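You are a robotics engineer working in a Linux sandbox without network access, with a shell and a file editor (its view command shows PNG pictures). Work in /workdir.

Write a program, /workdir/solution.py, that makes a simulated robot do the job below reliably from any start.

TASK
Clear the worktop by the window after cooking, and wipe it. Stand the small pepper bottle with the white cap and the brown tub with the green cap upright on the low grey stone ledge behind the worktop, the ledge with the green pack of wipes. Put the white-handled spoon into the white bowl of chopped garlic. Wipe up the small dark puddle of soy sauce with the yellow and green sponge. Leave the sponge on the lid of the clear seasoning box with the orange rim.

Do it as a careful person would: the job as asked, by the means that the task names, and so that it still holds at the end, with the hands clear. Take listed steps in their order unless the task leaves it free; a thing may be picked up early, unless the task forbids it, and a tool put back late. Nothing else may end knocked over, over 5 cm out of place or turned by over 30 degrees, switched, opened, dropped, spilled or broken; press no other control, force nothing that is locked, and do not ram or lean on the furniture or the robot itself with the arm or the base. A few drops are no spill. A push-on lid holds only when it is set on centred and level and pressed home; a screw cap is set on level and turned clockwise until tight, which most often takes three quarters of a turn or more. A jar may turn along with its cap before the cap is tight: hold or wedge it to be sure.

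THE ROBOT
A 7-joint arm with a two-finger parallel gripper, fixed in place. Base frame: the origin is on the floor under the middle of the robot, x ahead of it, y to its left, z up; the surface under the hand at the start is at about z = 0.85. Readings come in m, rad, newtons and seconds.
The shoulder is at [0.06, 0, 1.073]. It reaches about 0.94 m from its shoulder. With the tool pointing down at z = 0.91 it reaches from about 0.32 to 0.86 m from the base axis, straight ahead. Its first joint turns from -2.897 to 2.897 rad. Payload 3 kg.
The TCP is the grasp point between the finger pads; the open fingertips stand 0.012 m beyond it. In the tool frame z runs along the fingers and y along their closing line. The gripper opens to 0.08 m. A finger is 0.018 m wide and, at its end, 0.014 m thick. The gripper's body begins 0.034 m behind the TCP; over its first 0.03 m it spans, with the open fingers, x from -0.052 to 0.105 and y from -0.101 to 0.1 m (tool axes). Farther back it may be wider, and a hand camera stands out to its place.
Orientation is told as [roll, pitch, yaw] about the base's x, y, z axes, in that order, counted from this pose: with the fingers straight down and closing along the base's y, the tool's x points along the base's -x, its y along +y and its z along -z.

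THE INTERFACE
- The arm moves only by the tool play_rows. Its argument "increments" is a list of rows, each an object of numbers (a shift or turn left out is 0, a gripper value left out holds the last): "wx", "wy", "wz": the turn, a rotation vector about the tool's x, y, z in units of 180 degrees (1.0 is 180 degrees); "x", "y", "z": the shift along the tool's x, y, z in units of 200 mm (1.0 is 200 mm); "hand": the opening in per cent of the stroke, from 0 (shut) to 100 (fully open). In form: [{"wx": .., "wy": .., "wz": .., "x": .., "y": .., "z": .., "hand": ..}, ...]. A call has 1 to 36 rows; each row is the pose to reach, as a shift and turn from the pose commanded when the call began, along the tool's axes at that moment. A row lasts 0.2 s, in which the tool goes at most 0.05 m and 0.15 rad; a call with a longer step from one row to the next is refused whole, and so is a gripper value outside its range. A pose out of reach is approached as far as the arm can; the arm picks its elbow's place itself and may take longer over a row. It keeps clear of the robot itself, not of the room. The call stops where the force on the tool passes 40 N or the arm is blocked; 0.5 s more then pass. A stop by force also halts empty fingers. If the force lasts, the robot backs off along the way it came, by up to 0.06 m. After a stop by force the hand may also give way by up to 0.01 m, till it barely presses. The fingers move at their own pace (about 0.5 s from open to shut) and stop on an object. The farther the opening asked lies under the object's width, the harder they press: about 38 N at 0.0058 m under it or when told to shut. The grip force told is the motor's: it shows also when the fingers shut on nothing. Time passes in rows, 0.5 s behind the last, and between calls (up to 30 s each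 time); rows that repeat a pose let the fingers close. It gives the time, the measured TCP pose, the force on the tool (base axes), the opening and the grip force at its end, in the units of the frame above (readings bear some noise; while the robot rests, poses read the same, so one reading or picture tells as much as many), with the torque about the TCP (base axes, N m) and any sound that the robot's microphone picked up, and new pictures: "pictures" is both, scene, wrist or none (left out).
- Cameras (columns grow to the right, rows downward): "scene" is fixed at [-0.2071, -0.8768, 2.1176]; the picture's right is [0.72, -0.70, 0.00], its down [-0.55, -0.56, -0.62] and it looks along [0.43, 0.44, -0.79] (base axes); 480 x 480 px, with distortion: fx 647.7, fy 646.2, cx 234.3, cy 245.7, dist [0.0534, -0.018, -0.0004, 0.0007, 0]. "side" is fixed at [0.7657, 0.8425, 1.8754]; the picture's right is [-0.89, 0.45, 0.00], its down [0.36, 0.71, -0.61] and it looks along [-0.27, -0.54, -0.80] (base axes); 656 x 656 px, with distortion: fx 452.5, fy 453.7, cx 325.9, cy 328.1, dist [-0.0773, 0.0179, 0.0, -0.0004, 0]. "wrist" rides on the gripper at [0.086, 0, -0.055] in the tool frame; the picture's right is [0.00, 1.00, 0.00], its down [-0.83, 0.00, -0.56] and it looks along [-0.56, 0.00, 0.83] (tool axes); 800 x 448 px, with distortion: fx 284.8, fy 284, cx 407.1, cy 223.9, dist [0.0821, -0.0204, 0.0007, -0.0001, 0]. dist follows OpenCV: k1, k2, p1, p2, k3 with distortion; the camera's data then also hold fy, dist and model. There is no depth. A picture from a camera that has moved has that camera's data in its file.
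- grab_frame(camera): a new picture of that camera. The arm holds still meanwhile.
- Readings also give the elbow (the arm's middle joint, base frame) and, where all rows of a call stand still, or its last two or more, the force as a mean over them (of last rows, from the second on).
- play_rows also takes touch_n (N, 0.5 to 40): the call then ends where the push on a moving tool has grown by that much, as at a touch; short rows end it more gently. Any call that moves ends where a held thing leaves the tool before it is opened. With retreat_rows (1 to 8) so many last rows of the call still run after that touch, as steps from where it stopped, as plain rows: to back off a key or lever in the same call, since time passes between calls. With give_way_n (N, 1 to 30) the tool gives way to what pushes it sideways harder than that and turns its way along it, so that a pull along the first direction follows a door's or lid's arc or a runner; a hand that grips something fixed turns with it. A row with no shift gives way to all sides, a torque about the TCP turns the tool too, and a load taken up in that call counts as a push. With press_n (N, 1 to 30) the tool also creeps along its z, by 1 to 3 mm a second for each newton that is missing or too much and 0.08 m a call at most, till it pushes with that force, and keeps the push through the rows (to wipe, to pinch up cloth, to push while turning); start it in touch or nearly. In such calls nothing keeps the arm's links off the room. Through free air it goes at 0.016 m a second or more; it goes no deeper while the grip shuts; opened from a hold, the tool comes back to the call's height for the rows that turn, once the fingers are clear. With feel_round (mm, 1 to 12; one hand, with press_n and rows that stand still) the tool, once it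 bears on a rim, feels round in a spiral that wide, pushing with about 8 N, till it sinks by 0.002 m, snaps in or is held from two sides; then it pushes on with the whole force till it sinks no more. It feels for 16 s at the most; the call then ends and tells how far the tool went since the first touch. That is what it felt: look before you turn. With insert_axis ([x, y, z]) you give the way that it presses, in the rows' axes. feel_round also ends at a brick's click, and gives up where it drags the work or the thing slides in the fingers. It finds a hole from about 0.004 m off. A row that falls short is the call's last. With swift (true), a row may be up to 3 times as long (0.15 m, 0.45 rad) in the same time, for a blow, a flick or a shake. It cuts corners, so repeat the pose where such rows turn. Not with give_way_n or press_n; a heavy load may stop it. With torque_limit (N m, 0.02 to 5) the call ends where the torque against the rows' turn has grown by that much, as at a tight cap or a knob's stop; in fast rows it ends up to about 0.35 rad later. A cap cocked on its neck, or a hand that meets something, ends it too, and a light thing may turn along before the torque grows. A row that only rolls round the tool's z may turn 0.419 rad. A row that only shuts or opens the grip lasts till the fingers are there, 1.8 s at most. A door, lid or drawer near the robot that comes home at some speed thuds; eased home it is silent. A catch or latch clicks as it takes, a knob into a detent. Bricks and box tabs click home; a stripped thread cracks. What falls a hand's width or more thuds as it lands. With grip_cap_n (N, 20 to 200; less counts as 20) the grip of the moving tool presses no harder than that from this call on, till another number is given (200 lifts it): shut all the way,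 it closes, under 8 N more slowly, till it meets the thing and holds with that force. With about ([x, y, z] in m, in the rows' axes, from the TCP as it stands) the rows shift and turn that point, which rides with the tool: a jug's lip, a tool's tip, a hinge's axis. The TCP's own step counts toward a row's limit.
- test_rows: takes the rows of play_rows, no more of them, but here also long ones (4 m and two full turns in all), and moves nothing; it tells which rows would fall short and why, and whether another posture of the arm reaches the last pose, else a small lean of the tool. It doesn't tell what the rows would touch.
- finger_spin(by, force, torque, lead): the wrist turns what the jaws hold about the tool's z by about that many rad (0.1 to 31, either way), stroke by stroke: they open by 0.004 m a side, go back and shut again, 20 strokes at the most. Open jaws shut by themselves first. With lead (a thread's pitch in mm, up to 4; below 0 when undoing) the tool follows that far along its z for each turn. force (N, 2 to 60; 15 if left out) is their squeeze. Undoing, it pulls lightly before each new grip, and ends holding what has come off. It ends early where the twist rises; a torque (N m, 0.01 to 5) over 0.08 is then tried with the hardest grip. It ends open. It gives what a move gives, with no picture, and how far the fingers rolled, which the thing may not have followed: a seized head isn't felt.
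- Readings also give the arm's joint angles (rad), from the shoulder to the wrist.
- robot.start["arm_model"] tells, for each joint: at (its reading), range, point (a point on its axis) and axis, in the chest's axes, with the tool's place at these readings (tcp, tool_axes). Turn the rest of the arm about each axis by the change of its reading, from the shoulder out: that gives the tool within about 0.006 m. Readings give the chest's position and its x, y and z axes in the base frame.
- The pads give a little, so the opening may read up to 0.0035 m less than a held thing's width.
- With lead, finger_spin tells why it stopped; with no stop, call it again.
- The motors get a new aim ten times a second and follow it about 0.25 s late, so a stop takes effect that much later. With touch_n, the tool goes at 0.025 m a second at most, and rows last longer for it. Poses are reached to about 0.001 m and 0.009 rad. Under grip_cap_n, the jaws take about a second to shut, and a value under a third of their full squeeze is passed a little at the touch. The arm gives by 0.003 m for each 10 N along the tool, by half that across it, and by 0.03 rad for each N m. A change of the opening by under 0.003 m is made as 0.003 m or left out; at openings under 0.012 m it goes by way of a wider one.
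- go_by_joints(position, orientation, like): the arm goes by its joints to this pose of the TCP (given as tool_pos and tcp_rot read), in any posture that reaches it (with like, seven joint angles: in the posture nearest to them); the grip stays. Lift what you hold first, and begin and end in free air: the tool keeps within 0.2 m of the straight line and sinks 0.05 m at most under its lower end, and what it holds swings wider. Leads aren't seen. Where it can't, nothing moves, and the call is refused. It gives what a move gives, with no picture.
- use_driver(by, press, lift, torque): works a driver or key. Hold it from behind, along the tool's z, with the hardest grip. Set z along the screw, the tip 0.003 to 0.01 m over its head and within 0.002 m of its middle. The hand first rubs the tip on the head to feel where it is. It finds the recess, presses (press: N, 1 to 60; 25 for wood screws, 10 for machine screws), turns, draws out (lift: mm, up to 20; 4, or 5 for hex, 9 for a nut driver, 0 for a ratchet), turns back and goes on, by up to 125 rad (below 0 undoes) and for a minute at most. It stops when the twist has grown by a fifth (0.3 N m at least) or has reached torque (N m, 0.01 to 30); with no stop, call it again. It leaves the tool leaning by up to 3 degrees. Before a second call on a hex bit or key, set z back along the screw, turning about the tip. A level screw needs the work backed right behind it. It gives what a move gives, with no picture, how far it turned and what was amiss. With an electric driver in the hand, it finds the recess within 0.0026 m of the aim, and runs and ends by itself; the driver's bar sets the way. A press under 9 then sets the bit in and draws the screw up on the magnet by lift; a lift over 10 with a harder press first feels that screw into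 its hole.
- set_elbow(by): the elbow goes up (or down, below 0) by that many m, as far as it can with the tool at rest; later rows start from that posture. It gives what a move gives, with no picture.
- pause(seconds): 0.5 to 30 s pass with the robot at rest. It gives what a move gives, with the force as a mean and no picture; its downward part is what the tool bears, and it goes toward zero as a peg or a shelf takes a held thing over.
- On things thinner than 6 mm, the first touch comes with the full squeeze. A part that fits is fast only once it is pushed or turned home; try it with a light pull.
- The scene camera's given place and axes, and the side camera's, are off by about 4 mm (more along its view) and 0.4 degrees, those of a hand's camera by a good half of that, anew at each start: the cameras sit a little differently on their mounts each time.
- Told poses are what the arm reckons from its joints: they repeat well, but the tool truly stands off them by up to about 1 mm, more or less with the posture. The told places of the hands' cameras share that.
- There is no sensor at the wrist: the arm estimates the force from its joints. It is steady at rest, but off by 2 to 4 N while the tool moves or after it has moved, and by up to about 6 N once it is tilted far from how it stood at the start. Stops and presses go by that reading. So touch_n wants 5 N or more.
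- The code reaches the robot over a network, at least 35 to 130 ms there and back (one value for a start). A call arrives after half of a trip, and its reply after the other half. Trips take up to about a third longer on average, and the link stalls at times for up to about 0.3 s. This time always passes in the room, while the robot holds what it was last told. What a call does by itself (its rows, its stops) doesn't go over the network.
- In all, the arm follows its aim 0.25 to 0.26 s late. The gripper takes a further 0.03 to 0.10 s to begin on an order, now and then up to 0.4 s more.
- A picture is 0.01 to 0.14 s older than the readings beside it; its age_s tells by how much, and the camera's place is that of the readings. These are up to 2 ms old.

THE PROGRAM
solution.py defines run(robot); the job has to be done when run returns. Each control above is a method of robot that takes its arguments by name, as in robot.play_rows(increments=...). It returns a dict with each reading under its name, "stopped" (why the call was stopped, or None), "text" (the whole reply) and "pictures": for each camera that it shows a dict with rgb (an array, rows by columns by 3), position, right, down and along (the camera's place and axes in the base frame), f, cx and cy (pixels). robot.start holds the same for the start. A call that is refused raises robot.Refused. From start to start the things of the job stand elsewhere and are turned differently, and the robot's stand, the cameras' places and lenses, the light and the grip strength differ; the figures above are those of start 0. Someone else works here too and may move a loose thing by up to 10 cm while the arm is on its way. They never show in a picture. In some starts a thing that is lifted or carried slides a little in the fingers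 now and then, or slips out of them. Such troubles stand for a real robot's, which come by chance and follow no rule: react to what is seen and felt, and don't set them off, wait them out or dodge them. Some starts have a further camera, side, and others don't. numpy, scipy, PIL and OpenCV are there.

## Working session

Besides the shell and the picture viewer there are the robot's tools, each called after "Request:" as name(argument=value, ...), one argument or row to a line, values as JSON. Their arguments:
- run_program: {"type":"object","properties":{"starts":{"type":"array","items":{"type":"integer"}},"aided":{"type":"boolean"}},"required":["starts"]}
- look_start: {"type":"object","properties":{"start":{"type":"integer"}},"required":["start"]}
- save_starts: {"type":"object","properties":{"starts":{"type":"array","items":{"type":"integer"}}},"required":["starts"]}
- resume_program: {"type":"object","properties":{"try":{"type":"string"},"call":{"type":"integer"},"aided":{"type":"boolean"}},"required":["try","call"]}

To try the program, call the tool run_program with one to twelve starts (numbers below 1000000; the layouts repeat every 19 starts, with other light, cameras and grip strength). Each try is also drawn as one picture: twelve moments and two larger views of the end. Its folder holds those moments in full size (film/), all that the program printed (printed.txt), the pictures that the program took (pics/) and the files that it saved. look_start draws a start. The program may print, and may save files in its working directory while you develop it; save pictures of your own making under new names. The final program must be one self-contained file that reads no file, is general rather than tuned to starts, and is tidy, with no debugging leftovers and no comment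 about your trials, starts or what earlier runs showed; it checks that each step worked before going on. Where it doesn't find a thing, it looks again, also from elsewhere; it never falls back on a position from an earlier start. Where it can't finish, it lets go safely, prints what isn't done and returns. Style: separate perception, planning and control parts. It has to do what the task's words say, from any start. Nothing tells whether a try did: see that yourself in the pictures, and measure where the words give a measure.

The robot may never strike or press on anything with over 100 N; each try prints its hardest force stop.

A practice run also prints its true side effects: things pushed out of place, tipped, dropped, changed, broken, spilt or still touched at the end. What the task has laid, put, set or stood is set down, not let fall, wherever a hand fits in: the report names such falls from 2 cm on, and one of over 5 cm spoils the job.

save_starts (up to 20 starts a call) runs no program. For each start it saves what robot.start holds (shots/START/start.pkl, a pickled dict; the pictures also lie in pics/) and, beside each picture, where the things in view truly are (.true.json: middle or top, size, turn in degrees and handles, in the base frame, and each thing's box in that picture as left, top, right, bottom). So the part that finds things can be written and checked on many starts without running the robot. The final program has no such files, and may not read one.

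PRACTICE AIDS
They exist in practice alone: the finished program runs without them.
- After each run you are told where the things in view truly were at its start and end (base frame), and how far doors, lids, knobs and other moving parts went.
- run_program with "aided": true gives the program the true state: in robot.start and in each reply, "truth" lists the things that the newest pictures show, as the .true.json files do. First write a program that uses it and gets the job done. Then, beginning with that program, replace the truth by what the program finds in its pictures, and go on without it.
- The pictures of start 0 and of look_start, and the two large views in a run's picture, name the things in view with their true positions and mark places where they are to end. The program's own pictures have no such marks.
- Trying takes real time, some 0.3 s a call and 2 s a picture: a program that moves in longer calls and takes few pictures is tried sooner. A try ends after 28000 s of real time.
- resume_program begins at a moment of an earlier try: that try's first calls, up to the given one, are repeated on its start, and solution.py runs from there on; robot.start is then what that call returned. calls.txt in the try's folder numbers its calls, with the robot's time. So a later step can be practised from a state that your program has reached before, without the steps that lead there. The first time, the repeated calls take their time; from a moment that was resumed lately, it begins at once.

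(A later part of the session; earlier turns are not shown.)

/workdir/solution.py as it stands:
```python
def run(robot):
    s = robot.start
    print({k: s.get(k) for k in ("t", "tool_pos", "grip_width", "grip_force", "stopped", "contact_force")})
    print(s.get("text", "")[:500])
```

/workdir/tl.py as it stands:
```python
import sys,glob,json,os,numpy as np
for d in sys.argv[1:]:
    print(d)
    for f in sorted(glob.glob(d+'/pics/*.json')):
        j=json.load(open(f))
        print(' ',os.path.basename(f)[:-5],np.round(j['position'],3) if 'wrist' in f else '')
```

Request:
resume_program(
  try="025_start80",
  call=50,
)

```text
start 80: the program ran to its end; ended at 86 s after 0 calls; force stops 0; side effects: sponge was laid on the spill, not wiped over it; picture: runs/026_start80/film.png
truly, at the start (base frame, m): white pepper bottle middle [0.267, 0.25, 0.903], turned 176.0 degrees; stone ledge top [0.255, 0.721, 0.885], turned -45.0 degrees; chicken powder tub middle [0.001, 0.462, 0.895], turned 2.0 degrees; white-handled spoon middle [0.197, 0.386, 0.939], turned 62.0 degrees; white bowl middle [0.369, 0.127, 0.884], turned 15.0 degrees; sponge middle [0.583, -0.165, 0.866]; seasoning box top top [0.198, 0.348, 0.932], turned -45.0 degrees; lid middle [0.001, 0.462, 0.935], turned 2.0 degrees; wipes pack lid middle [0.23, 0.578, 0.951], turned to -0.0 degrees (shut 0.0, open 150.0); wipes lid frame middle [0.23, 0.579, 0.947], turned -45.0 degrees; seasoning box clasp middle [0.267, 0.418, 0.935], turned to 88.0 degrees (shut 0.0, open 90.0); seasoning box lid middle [0.198, 0.348, 0.93], turned to -0.0 degrees (shut 0.0, open 105.0); kitchen wipes pack middle [0.229, 0.578, 0.915]; lid middle [0.368, 0.415, 0.973], turned -45.0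 degrees; stock cup middle [0.202, 0.395, 0.889], turned -45.0 degrees; pepper cup middle [0.146, 0.339, 0.889], turned -45.0 degrees
truly, at the end (base frame, m): white pepper bottle middle [0.269, 0.252, 0.903], turned 179.0 degrees; chicken powder tub middle [0.001, 0.462, 0.895], turned 2.0 degrees; white-handled spoon middle [0.197, 0.386, 0.939], turned 62.0 degrees; white bowl middle [0.369, 0.127, 0.884], turned 15.0 degrees; sponge middle [0.583, -0.165, 0.866]; seasoning box top top [0.198, 0.348, 0.932], turned -45.0 degrees; lid middle [0.269, 0.252, 0.952], turned 179.0 degrees; seasoning box lid middle [0.198, 0.348, 0.93], turned to -0.0 degrees (shut 0.0, open 105.0); salt cup middle [0.19, 0.295, 0.889], turned -45.0 degrees; sugar cup middle [0.246, 0.351, 0.889], turned -45.0 degrees; little plastic spoon middle [0.195, 0.344, 0.886], turned -97.0 degrees; seasoning box clasp middle [0.267, 0.418, 0.935], turned to 88.0 degrees (shut 0.0, open 90.0); seasoning box middle [0.199, 0.35, 0.889], turned -45.0 degrees; lid middle [0.368, 0.415, 0.973], turned -45.0 degrees; pepper cup middle [0.146, 0.339, 0.889], turned -45.0 degrees; five-spice jar middle [0.368, 0.415, 0.933], turned -45.0 degrees
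truly, parts that move: wipes pack lid turns from 0 (shut) to 150 (open) degrees: -0 at the start, -0 to -0 on the way, -0 at the end; seasoning box clasp turns from 0 (shut) to 90 (open) degrees: 88 at the start, 88 to 88 on the way, 88 at the end; seasoning box lid turns from 0 (shut) to 105 (open) degrees: -0 at the start, -0 to -0 on the way, -0 at the end; light switch rocker turns from -7 (shut) to 7 (open) degrees: 7 at the start, 7 to 7 on the way, 7 at the end
{'t': 86.4, 'tool_pos': [0.2664, 0.2503, 1.0402], 'grip_width': 0.0, 'grip_force': 16.2, 'stopped': 'stopped in row 5: the held thing left the tool; the commanded pose is now the measured one', 'contact_force': [-1.6, -0.2, 0.1]}
t: 86.4
tool_pos: [0.2664, 0.2503, 1.0402]
tcp_rot: [0.004, -0.009, 2.091]
contact_force: [-1.6, -0.2, 0.1]
wrist_torque: [-0.1, -0.2, -0.14]
grip_width: 0.0
grip_force: 16.2
joint angles: [0.916, -0.688, -0.04, 2.787, -0.019, 1.042, -1.196]
elbow: [-0.021, -0.111, 1.3699]
joints allow a turn about the tool's z of: [3.665, -3.316]
chest position: [-0.0001, -0.0, 1.073]
chest axes: [[1.0, 0.0, 0.0001], [0.0, 1.0, 0.0], [-0.0001, 0.0, 1.0]]
stopped in row 5: the held thing left the tool; the comma
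```

View /workdir/v/zoom.png

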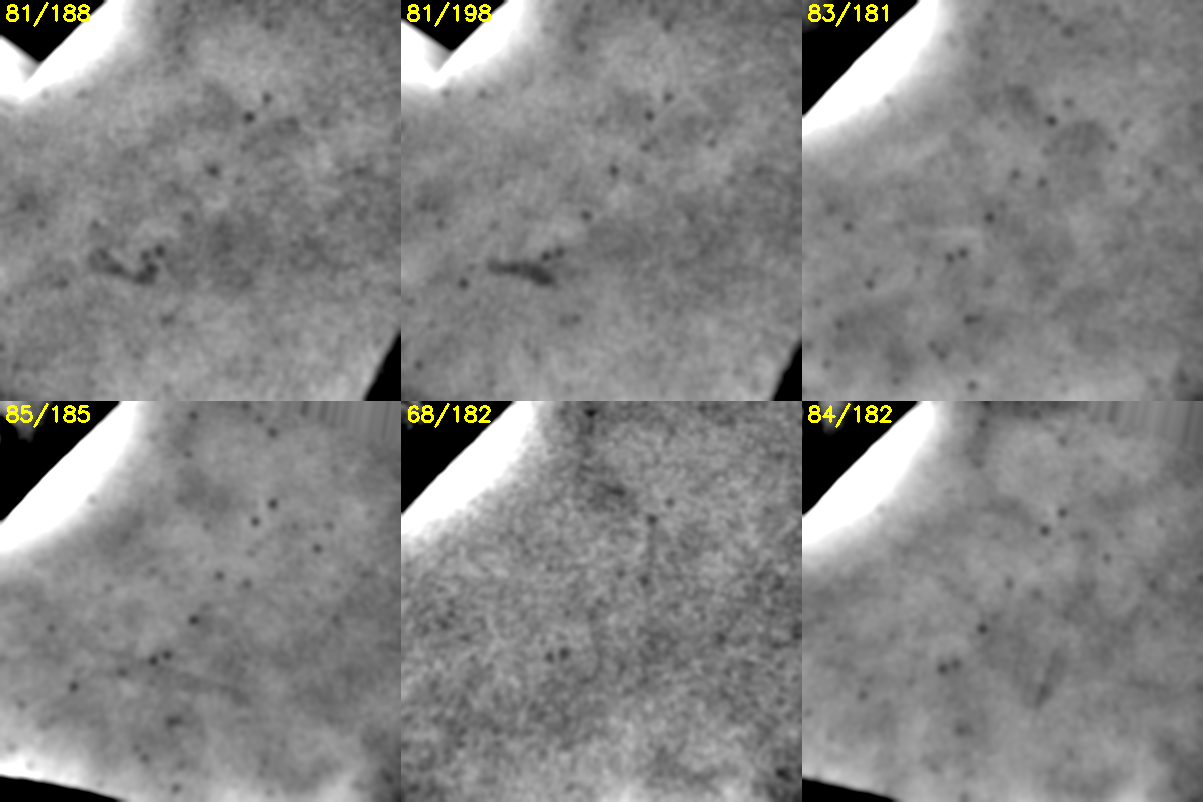

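Request:
resume_program(
  try="025_start80",
  call=95,
)

```text
start 80: the program ran to its end; ended at 150 s after 0 calls; force stops 0; side effects: pepper bottle tipped; chicken tin is still touched; pepper bottle was dropped, not set down; sponge was laid on the spill, not wiped over it; picture: runs/027_start80/film.png
truly, at the start (base frame, m): white pepper bottle middle [0.267, 0.25, 0.903], turned 176.0 degrees; stone ledge top [0.255, 0.721, 0.885], turned -45.0 degrees; chicken powder tub middle [0.001, 0.462, 0.895], turned 2.0 degrees; white-handled spoon middle [0.197, 0.386, 0.939], turned 62.0 degrees; white bowl middle [0.369, 0.127, 0.884], turned 15.0 degrees; sponge middle [0.583, -0.165, 0.866]; seasoning box top top [0.198, 0.348, 0.932], turned -45.0 degrees; lid middle [0.001, 0.462, 0.935], turned 2.0 degrees; wipes pack lid middle [0.23, 0.578, 0.951], turned to -0.0 degrees (shut 0.0, open 150.0); wipes lid frame middle [0.23, 0.579, 0.947], turned -45.0 degrees; seasoning box clasp middle [0.267, 0.418, 0.935], turned to 88.0 degrees (shut 0.0, open 90.0); seasoning box lid middle [0.198, 0.348, 0.93], turned to -0.0 degrees (shut 0.0, open 105.0); kitchen wipes pack middle [0.229, 0.578, 0.915]; lid middle [0.368, 0.415, 0.973], turned -45.0 degrees; stock cup middle [0.202, 0.395, 0.889], turned -45.0 degrees; pepper cup middle [0.146, 0.339, 0.889], turned -45.0 degrees
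truly, at the end (base frame, m): white pepper bottle middle [0.471, 0.592, 0.908], turned -44.0 degrees; chicken powder tub middle [0.002, 0.463, 0.985], turned 1.0 degrees; white-handled spoon middle [0.197, 0.386, 0.939], turned 62.0 degrees; white bowl middle [0.369, 0.127, 0.884], turned 15.0 degrees; sponge middle [0.583, -0.165, 0.866]; seasoning box top top [0.198, 0.348, 0.932], turned -45.0 degrees; lid middle [0.002, 0.463, 1.025], turned 1.0 degrees; pepper cup middle [0.146, 0.339, 0.889], turned -45.0 degrees; seasoning box lid middle [0.198, 0.348, 0.93], turned to -0.0 degrees (shut 0.0, open 105.0); stock cup middle [0.202, 0.395, 0.889], turned -45.0 degrees; little plastic spoon middle [0.195, 0.344, 0.886], turned -97.0 degrees; seasoning box middle [0.199, 0.35, 0.889], turned -45.0 degrees; wipes pack lid middle [0.23, 0.578, 0.951], turned to -0.0 degrees (shut 0.0, open 150.0); wipes lid frame middle [0.23, 0.579, 0.947], turned -45.0 degrees; kitchen wipes pack middle [0.229, 0.578, 0.915]; seasoning box clasp middle [0.267, 0.418, 0.935], turned to 88.0 degrees (shut 0.0, open 90.0)
truly, parts that move: wipes pack lid turns from 0 (shut) to 150 (open) degrees: -0 at the start, -0 to -0 on the way, -0 at the end; seasoning box clasp turns from 0 (shut) to 90 (open) degrees: 88 at the start, 88 to 88 on the way, 88 at the end; seasoning box lid turns from 0 (shut) to 105 (open) degrees: -0 at the start, -0 to -0 on the way, -0 at the end
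{'t': 150.4, 'tool_pos': [0.0016, 0.4632, 1.0049], 'grip_width': 0.0529, 'grip_force': 20.7, 'stopped': None, 'contact_force': [-0.8, 0.3, -0.2]}
t: 150.4
tool_pos: [0.0016, 0.4632, 1.0049]
tcp_rot: [0.0, 0.0, 2.358]
contact_force: [-0.8, 0.3, -0.2]
wrist_torque: [-0.17, -0.09, -0.17]
grip_width: 0.0529
grip_force: 20.7
joint angles: [1.785, -0.155, -0.089, 2.431, -0.017, 0.866, -0.648]
elbow: [0.06, 0.033, 1.3979]
joints allow a turn about the tool's z of: [2.793, -2.967]
chest position: [0.0, 0.0001, 1.073]
chest axes: [[1.0, 0.0, 0.0], [0.0, 1.0, 0.0], [0.0, 0.0, 1.0]]
```

Request:
resume_program(
  try="025_start82",
  call=50,
)

```text
start 82: the program ran to its end; ended at 60 s after 0 calls; force stops 0; side effects: sponge was laid on the spill, not wiped over it; picture: runs/028_start82/film.png
truly, at the start (base frame, m): white pepper bottle middle [0.399, -0.1, 0.903], turned 3.0 degrees; chicken powder tub middle [0.38, 0.17, 0.895], turned -90.0 degrees; white-handled spoon middle [0.423, 0.053, 0.94], turned -8.0 degrees; white bowl middle [0.398, -0.257, 0.884], turned -11.0 degrees; sponge middle [0.346, -0.679, 0.866]; seasoning box top top [0.436, 0.006, 0.932], turned -90.0 degrees; lid middle [0.399, -0.1, 0.951], turned 3.0 degrees; lid middle [0.603, -0.067, 0.973], turned -90.0 degrees; seasoning box lid middle [0.436, 0.006, 0.93], turned to -0.0 degrees (shut 0.0, open 105.0); seasoning box clasp middle [0.534, 0.006, 0.935], turned to 88.0 degrees (shut 0.0, open 90.0); five-spice jar middle [0.603, -0.067, 0.933], turned -90.0 degrees; sugar cup middle [0.472, -0.026, 0.889], turned -90.0 degrees; lid middle [0.682, -0.246, 1.111], turned -125.0 degrees; salt cup middle [0.393, -0.026, 0.889], turned -90.0 degrees; little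 plastic spoon middle [0.431, 0.006, 0.886], turned -142.0 degrees; seasoning box middle [0.439, 0.006, 0.889], turned -90.0 degrees
truly, at the end (base frame, m): white pepper bottle middle [0.403, -0.1, 0.903], turned 0.0 degrees; chicken powder tub middle [0.38, 0.17, 0.895], turned -90.0 degrees; white-handled spoon middle [0.423, 0.053, 0.94], turned -8.0 degrees; white bowl middle [0.398, -0.257, 0.884], turned -11.0 degrees; sponge middle [0.346, -0.679, 0.866]; seasoning box top top [0.436, 0.006, 0.932], turned -90.0 degrees; lid middle [0.403, -0.1, 0.951], turned 0.0 degrees; seasoning box lid middle [0.436, 0.006, 0.93], turned to -0.0 degrees (shut 0.0, open 105.0); salt cup middle [0.393, -0.026, 0.889], turned -90.0 degrees; sugar cup middle [0.472, -0.026, 0.889], turned -90.0 degrees; little plastic spoon middle [0.431, 0.006, 0.886], turned -142.0 degrees; seasoning box middle [0.439, 0.006, 0.889], turned -90.0 degrees; seasoning box clasp middle [0.534, 0.006, 0.935], turned to 88.0 degrees (shut 0.0, open 90.0); pepper cup middle [0.393, 0.036, 0.889], turned -90.0 degrees; stock cup middle [0.472, 0.036, 0.889], turned -90.0 degrees; lid middle [0.603, -0.067, 0.973], turned -90.0 degrees
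truly, parts that move: seasoning box lid turns from 0 (shut) to 105 (open) degrees: -0 at the start, -0 to -0 on the way, -0 at the end; seasoning box clasp turns from 0 (shut) to 90 (open) degrees: 88 at the start, 88 to 88 on the way, 88 at the end
{'t': 59.8, 'tool_pos': [0.4022, -0.1001, 1.0187], 'grip_width': 0.0, 'grip_force': 26.6, 'stopped': 'stopped in row 4: the held thing left the tool; the commanded pose is now the measured one', 'contact_force': [-0.7, -0.4, -0.2]}
t: 59.8
tool_pos: [0.4022, -0.1001, 1.0187]
tcp_rot: [0.0, 0.003, 1.569]
contact_force: [-0.7, -0.4, -0.2]
wrist_torque: [-0.01, -0.23, 0.01]
grip_width: 0.0
grip_force: 26.6
joint angles: [-0.241, -0.534, -0.044, 2.738, -0.031, 0.935, -1.829]
elbow: [-0.028, 0.018, 1.387]
joints allow a turn about the tool's z of: [4.712, -2.618]
chest position: [0.0001, 0.0, 1.073]
chest axes: [[1.0, 0.0, -0.0001], [0.0, 1.0, 0.0], [0.0001, 0.0, 1.0]]
stopped in row 4: the held thing left the tool; the command
```

Request:
resume_program(
  try="025_start82",
  call=129,
)

```text
start 82: the program ran to its end; ended at 180 s after 0 calls; force stops 0; side effects: sponge was laid on the spill, not wiped over it; white-handled spoon was let fall 4 cm into its place; picture: runs/029_start82/film.png
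truly, at the start (base frame, m): white pepper bottle middle [0.399, -0.1, 0.903], turned 3.0 degrees; chicken powder tub middle [0.38, 0.17, 0.895], turned -90.0 degrees; white-handled spoon middle [0.423, 0.053, 0.94], turned -8.0 degrees; white bowl middle [0.398, -0.257, 0.884], turned -11.0 degrees; sponge middle [0.346, -0.679, 0.866]; seasoning box top top [0.436, 0.006, 0.932], turned -90.0 degrees; lid middle [0.399, -0.1, 0.951], turned 3.0 degrees; lid middle [0.603, -0.067, 0.973], turned -90.0 degrees; seasoning box lid middle [0.436, 0.006, 0.93], turned to -0.0 degrees (shut 0.0, open 105.0); seasoning box clasp middle [0.534, 0.006, 0.935], turned to 88.0 degrees (shut 0.0, open 90.0); five-spice jar middle [0.603, -0.067, 0.933], turned -90.0 degrees; sugar cup middle [0.472, -0.026, 0.889], turned -90.0 degrees; lid middle [0.682, -0.246, 1.111], turned -125.0 degrees; salt cup middle [0.393, -0.026, 0.889], turned -90.0 degrees; little plastic spoon middle [0.431, 0.006, 0.886], turned -142.0 degrees; seasoning box middle [0.439, 0.006, 0.889], turned -90.0 degrees
truly, at the end (base frame, m): white pepper bottle middle [0.683, 0.003, 0.938], turned -89.0 degrees; chicken powder tub middle [0.635, 0.303, 0.93], turned -59.0 degrees; white-handled spoon middle [0.411, 0.05, 0.94], turned -8.0 degrees; white bowl middle [0.398, -0.257, 0.884], turned -11.0 degrees; sponge middle [0.346, -0.679, 0.866]; seasoning box top top [0.436, 0.006, 0.932], turned -90.0 degrees; seasoning box lid middle [0.436, 0.006, 0.93], turned to -0.0 degrees (shut 0.0, open 105.0); pepper cup middle [0.393, 0.036, 0.889], turned -90.0 degrees; little plastic spoon middle [0.431, 0.006, 0.886], turned -142.0 degrees; salt cup middle [0.393, -0.026, 0.889], turned -90.0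 degrees; seasoning box middle [0.439, 0.006, 0.889], turned -90.0 degrees; stock cup middle [0.472, 0.036, 0.889], turned -90.0 degrees; sugar cup middle [0.472, -0.026, 0.889], turned -90.0 degrees; seasoning box clasp middle [0.534, 0.006, 0.935], turned to 88.0 degrees (shut 0.0, open 90.0); lid middle [0.603, -0.067, 0.973], turned -90.0 degrees; wipes pack lid middle [0.622, 0.146, 0.951], turned to -0.0 degrees (shut 0.0, open 150.0)
truly, parts that move: seasoning box lid turns from 0 (shut) to 105 (open) degrees: -0 at the start, -0 to -0 on the way, -0 at the end; seasoning box clasp turns from 0 (shut) to 90 (open) degrees: 88 at the start, 88 to 88 on the way, 88 at the end; wipes pack lid turns from 0 (shut) to 150 (open) degrees: -0 at the start, -0 to -0 on the way, -0 at the end; light switch rocker turns from -7 (shut) to 7 (open) degrees: 7 at the start, 7 to 7 on the way, 7 at the end
{'t': 179.9, 'tool_pos': [0.3641, 0.0573, 1.0262], 'grip_width': 0.0, 'grip_force': 26.6, 'stopped': 'stopped in row 4: the held thing left the tool; the commanded pose is now the measured one', 'contact_force': [0.7, 0.0, 0.1]}
t: 179.9
tool_pos: [0.3641, 0.0573, 1.0262]
tcp_rot: [-0.001, 0.0, -0.145]
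contact_force: [0.7, 0.0, 0.1]
wrist_torque: [0.07, 0.07, -0.12]
grip_width: 0.0
grip_force: 26.6
joint angles: [0.215, -0.728, -0.028, 2.848, -0.023, 1.021, 0.351]
elbow: [-0.085, -0.034, 1.364]
joints allow a turn about the tool's z of: [2.094, -4.887]
chest position: [0.0, 0.0, 1.073]
chest axes: [[1.0, 0.0, 0.0], [0.0, 1.0, 0.0], [0.0, 0.0, 1.0]]
stopped in row 4: the held thing left the tool; the commanded pose is no
```

```bash
cd /workdir && cp final_solution.py.bak solution.py && md5sum solution.py && ls runs/027_start80 runs/027_start80/film runs/027_start80/pics | head -70; sed -n 66,96p runs/027_start80/calls.txt | paste - - - -
```

```text
a0e3e68e518a01fa09181d88b0bfc28b  solution.py
runs/027_start80:
calls.txt
film
film.png
printed.txt
solution.py

runs/027_start80/film:
00_85s.png
01_90s.png
02_95s.png
03_101s.png
04_107s.png
05_113s.png
06_119s.png
07_126s.png
08_133s.png
09_141s.png
10_149s.png
11_150s.png
66 107.0 s play_rows	67 108.0 s play_rows	68 111.4 s play_rows	69 113.1 s play_rows
70 115.3 s play_rows	71 117.4 s play_rows	72 119.2 s play_rows	73 120.5 s play_rows
74 124.1 s play_rows	75 125.7 s play_rows	76 127.1 s play_rows	77 128.3 s play_rows
78 128.5 s grab_frame	79 129.7 s play_rows	80 131.5 s play_rows	81 133.3 s play_rows
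82 134.9 s go_by_joints	83 135.0 s grab_frame	84 136.1 s play_rows	85 136.2 s grab_frame
86 137.2 s play_rows	87 137.3 s grab_frame	88 140.8 s play_rows	89 142.2 s play_rows
90 142.3 s grab_frame	91 143.4 s play_rows	92 144.4 s play_rows	93 147.7 s play_rows
94 148.9 s play_rows	95 150.4 s play_rows		ls: cannot access 'runs/027_start80/pics': No such file or directory
```

View /workdir/runs/027_start80/film.png

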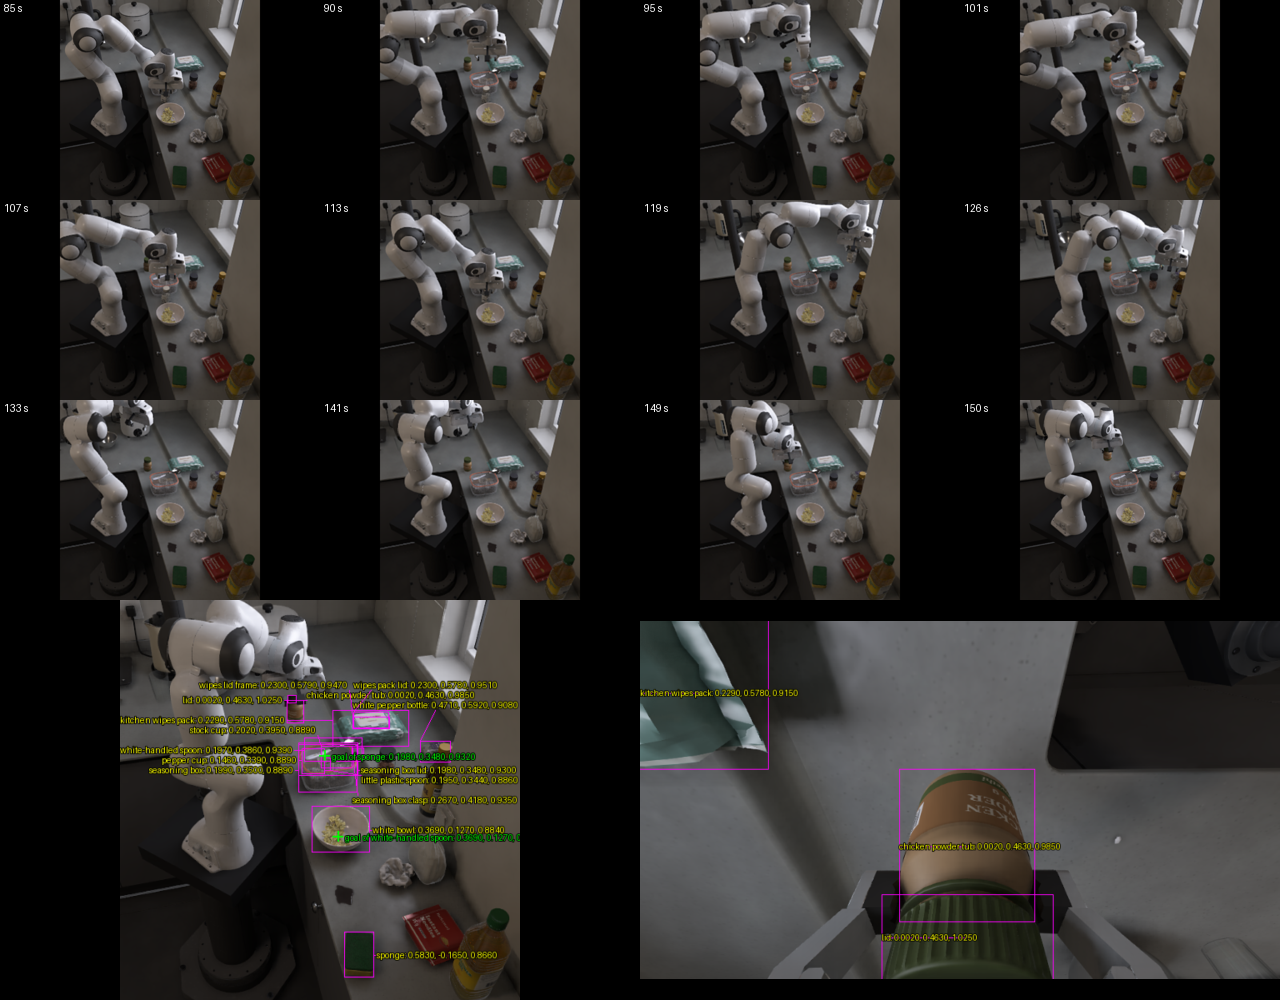

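```bash
cd /workdir && for d in runs/024_start* runs/025_start*; do echo "$d wrist pictures: $(ls $d/pics/*_wrist.png | wc -l) $(cat $d/printed.txt) $(cmp -s $d/solution.py solution.py && echo same-file)"; done; rm final_solution.py.bak; python -m py_compile solution.py && md5sum solution.py; grep -n -E "open\(|pickle|truth|np\.load|imwrite" solution.py
```

```text
runs/024_start68 wrist pictures: 43 All done. same-file
runs/024_start69 wrist pictures: 43 All done. same-file
runs/024_start70 wrist pictures: 44 All done. same-file
runs/024_start71 wrist pictures: 44 All done. same-file
runs/024_start72 wrist pictures: 44 All done. same-file
runs/024_start73 wrist pictures: 43 All done. same-file
runs/024_start74 wrist pictures: 44 All done. same-file
runs/024_start75 wrist pictures: 44 All done. same-file
runs/024_start76 wrist pictures: 44 All done. same-file
runs/024_start77 wrist pictures: 43 All done. same-file
runs/024_start78 wrist pictures: 44 All done. same-file
runs/024_start79 wrist pictures: 44 All done. same-file
runs/025_start80 wrist pictures: 52 All done. same-file
runs/025_start81 wrist pictures: 49 All done. same-file
runs/025_start82 wrist pictures: 55 All done. same-file
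runs/025_start83 wrist pictures: 43 All done. same-file
runs/025_start84 wrist pictures: 44 All done. same-file
runs/025_start85 wrist pictures: 44 All done. same-file
runs/025_start86 wrist pictures: 44 All done. same-file
a0e3e68e518a01fa09181d88b0bfc28b  solution.py
```

```bash
cd /workdir && python tl.py runs/025_start81 | tail -n +16 | paste - - - 
```

```text
  038_wrist [0.243 0.247 1.22 ]	  040_wrist [0.31  0.234 1.219]	  042_wrist [0.302 0.167 1.219]
  048_wrist [0.403 0.2   1.099]	  065_wrist [0.524 0.4   1.136]	  072_wrist [0.072 0.355 1.22 ]
  074_wrist [0.133 0.379 1.22 ]	  076_wrist [0.166 0.32  1.22 ]	  080_wrist [0.072 0.418 1.083]
  096_wrist [0.26  0.641 1.119]	  101_wrist [0.337 0.165 1.222]	  103_wrist [0.396 0.131 1.222]
  106_wrist [0.368 0.068 1.221]	  110_wrist [0.147 0.284 1.222]	  112_wrist [0.216 0.29  1.222]
  114_wrist [0.228 0.224 1.221]	  118_wrist [0.234 0.232 1.082]	  127_scene 
  132_wrist [0.33  0.182 1.122]	  141_wrist [0.356 0.255 1.128]	  145_wrist [0.432 0.026 1.22 ]
  148_wrist [ 0.472 -0.027  1.22 ]	  150_wrist [ 0.425 -0.076  1.22 ]	  152_wrist [ 0.521 -0.045  1.22 ]
  154_wrist [ 0.555 -0.102  1.22 ]	  157_wrist [ 0.501 -0.142  1.22 ]	  160_wrist [ 0.559 -0.052  1.022]
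  163_wrist [ 0.52  -0.045  1.22 ]	  166_wrist [ 0.556 -0.103  1.219]	  168_wrist [ 0.501 -0.142  1.22 ]
  171_wrist [ 0.56  -0.052  1.021]	  188_wrist [ 0.496 -0.058  1.085]	  198_wrist [ 0.496 -0.059  1.085]
  200_scene 	  212_wrist [0.208 0.283 1.125]	  215_wrist [0.493 0.441 1.218]
  218_wrist [0.18  0.635 1.221]	  223_wrist [0.358 0.16  1.222]	  226_wrist [0.231 0.294 1.222]
```

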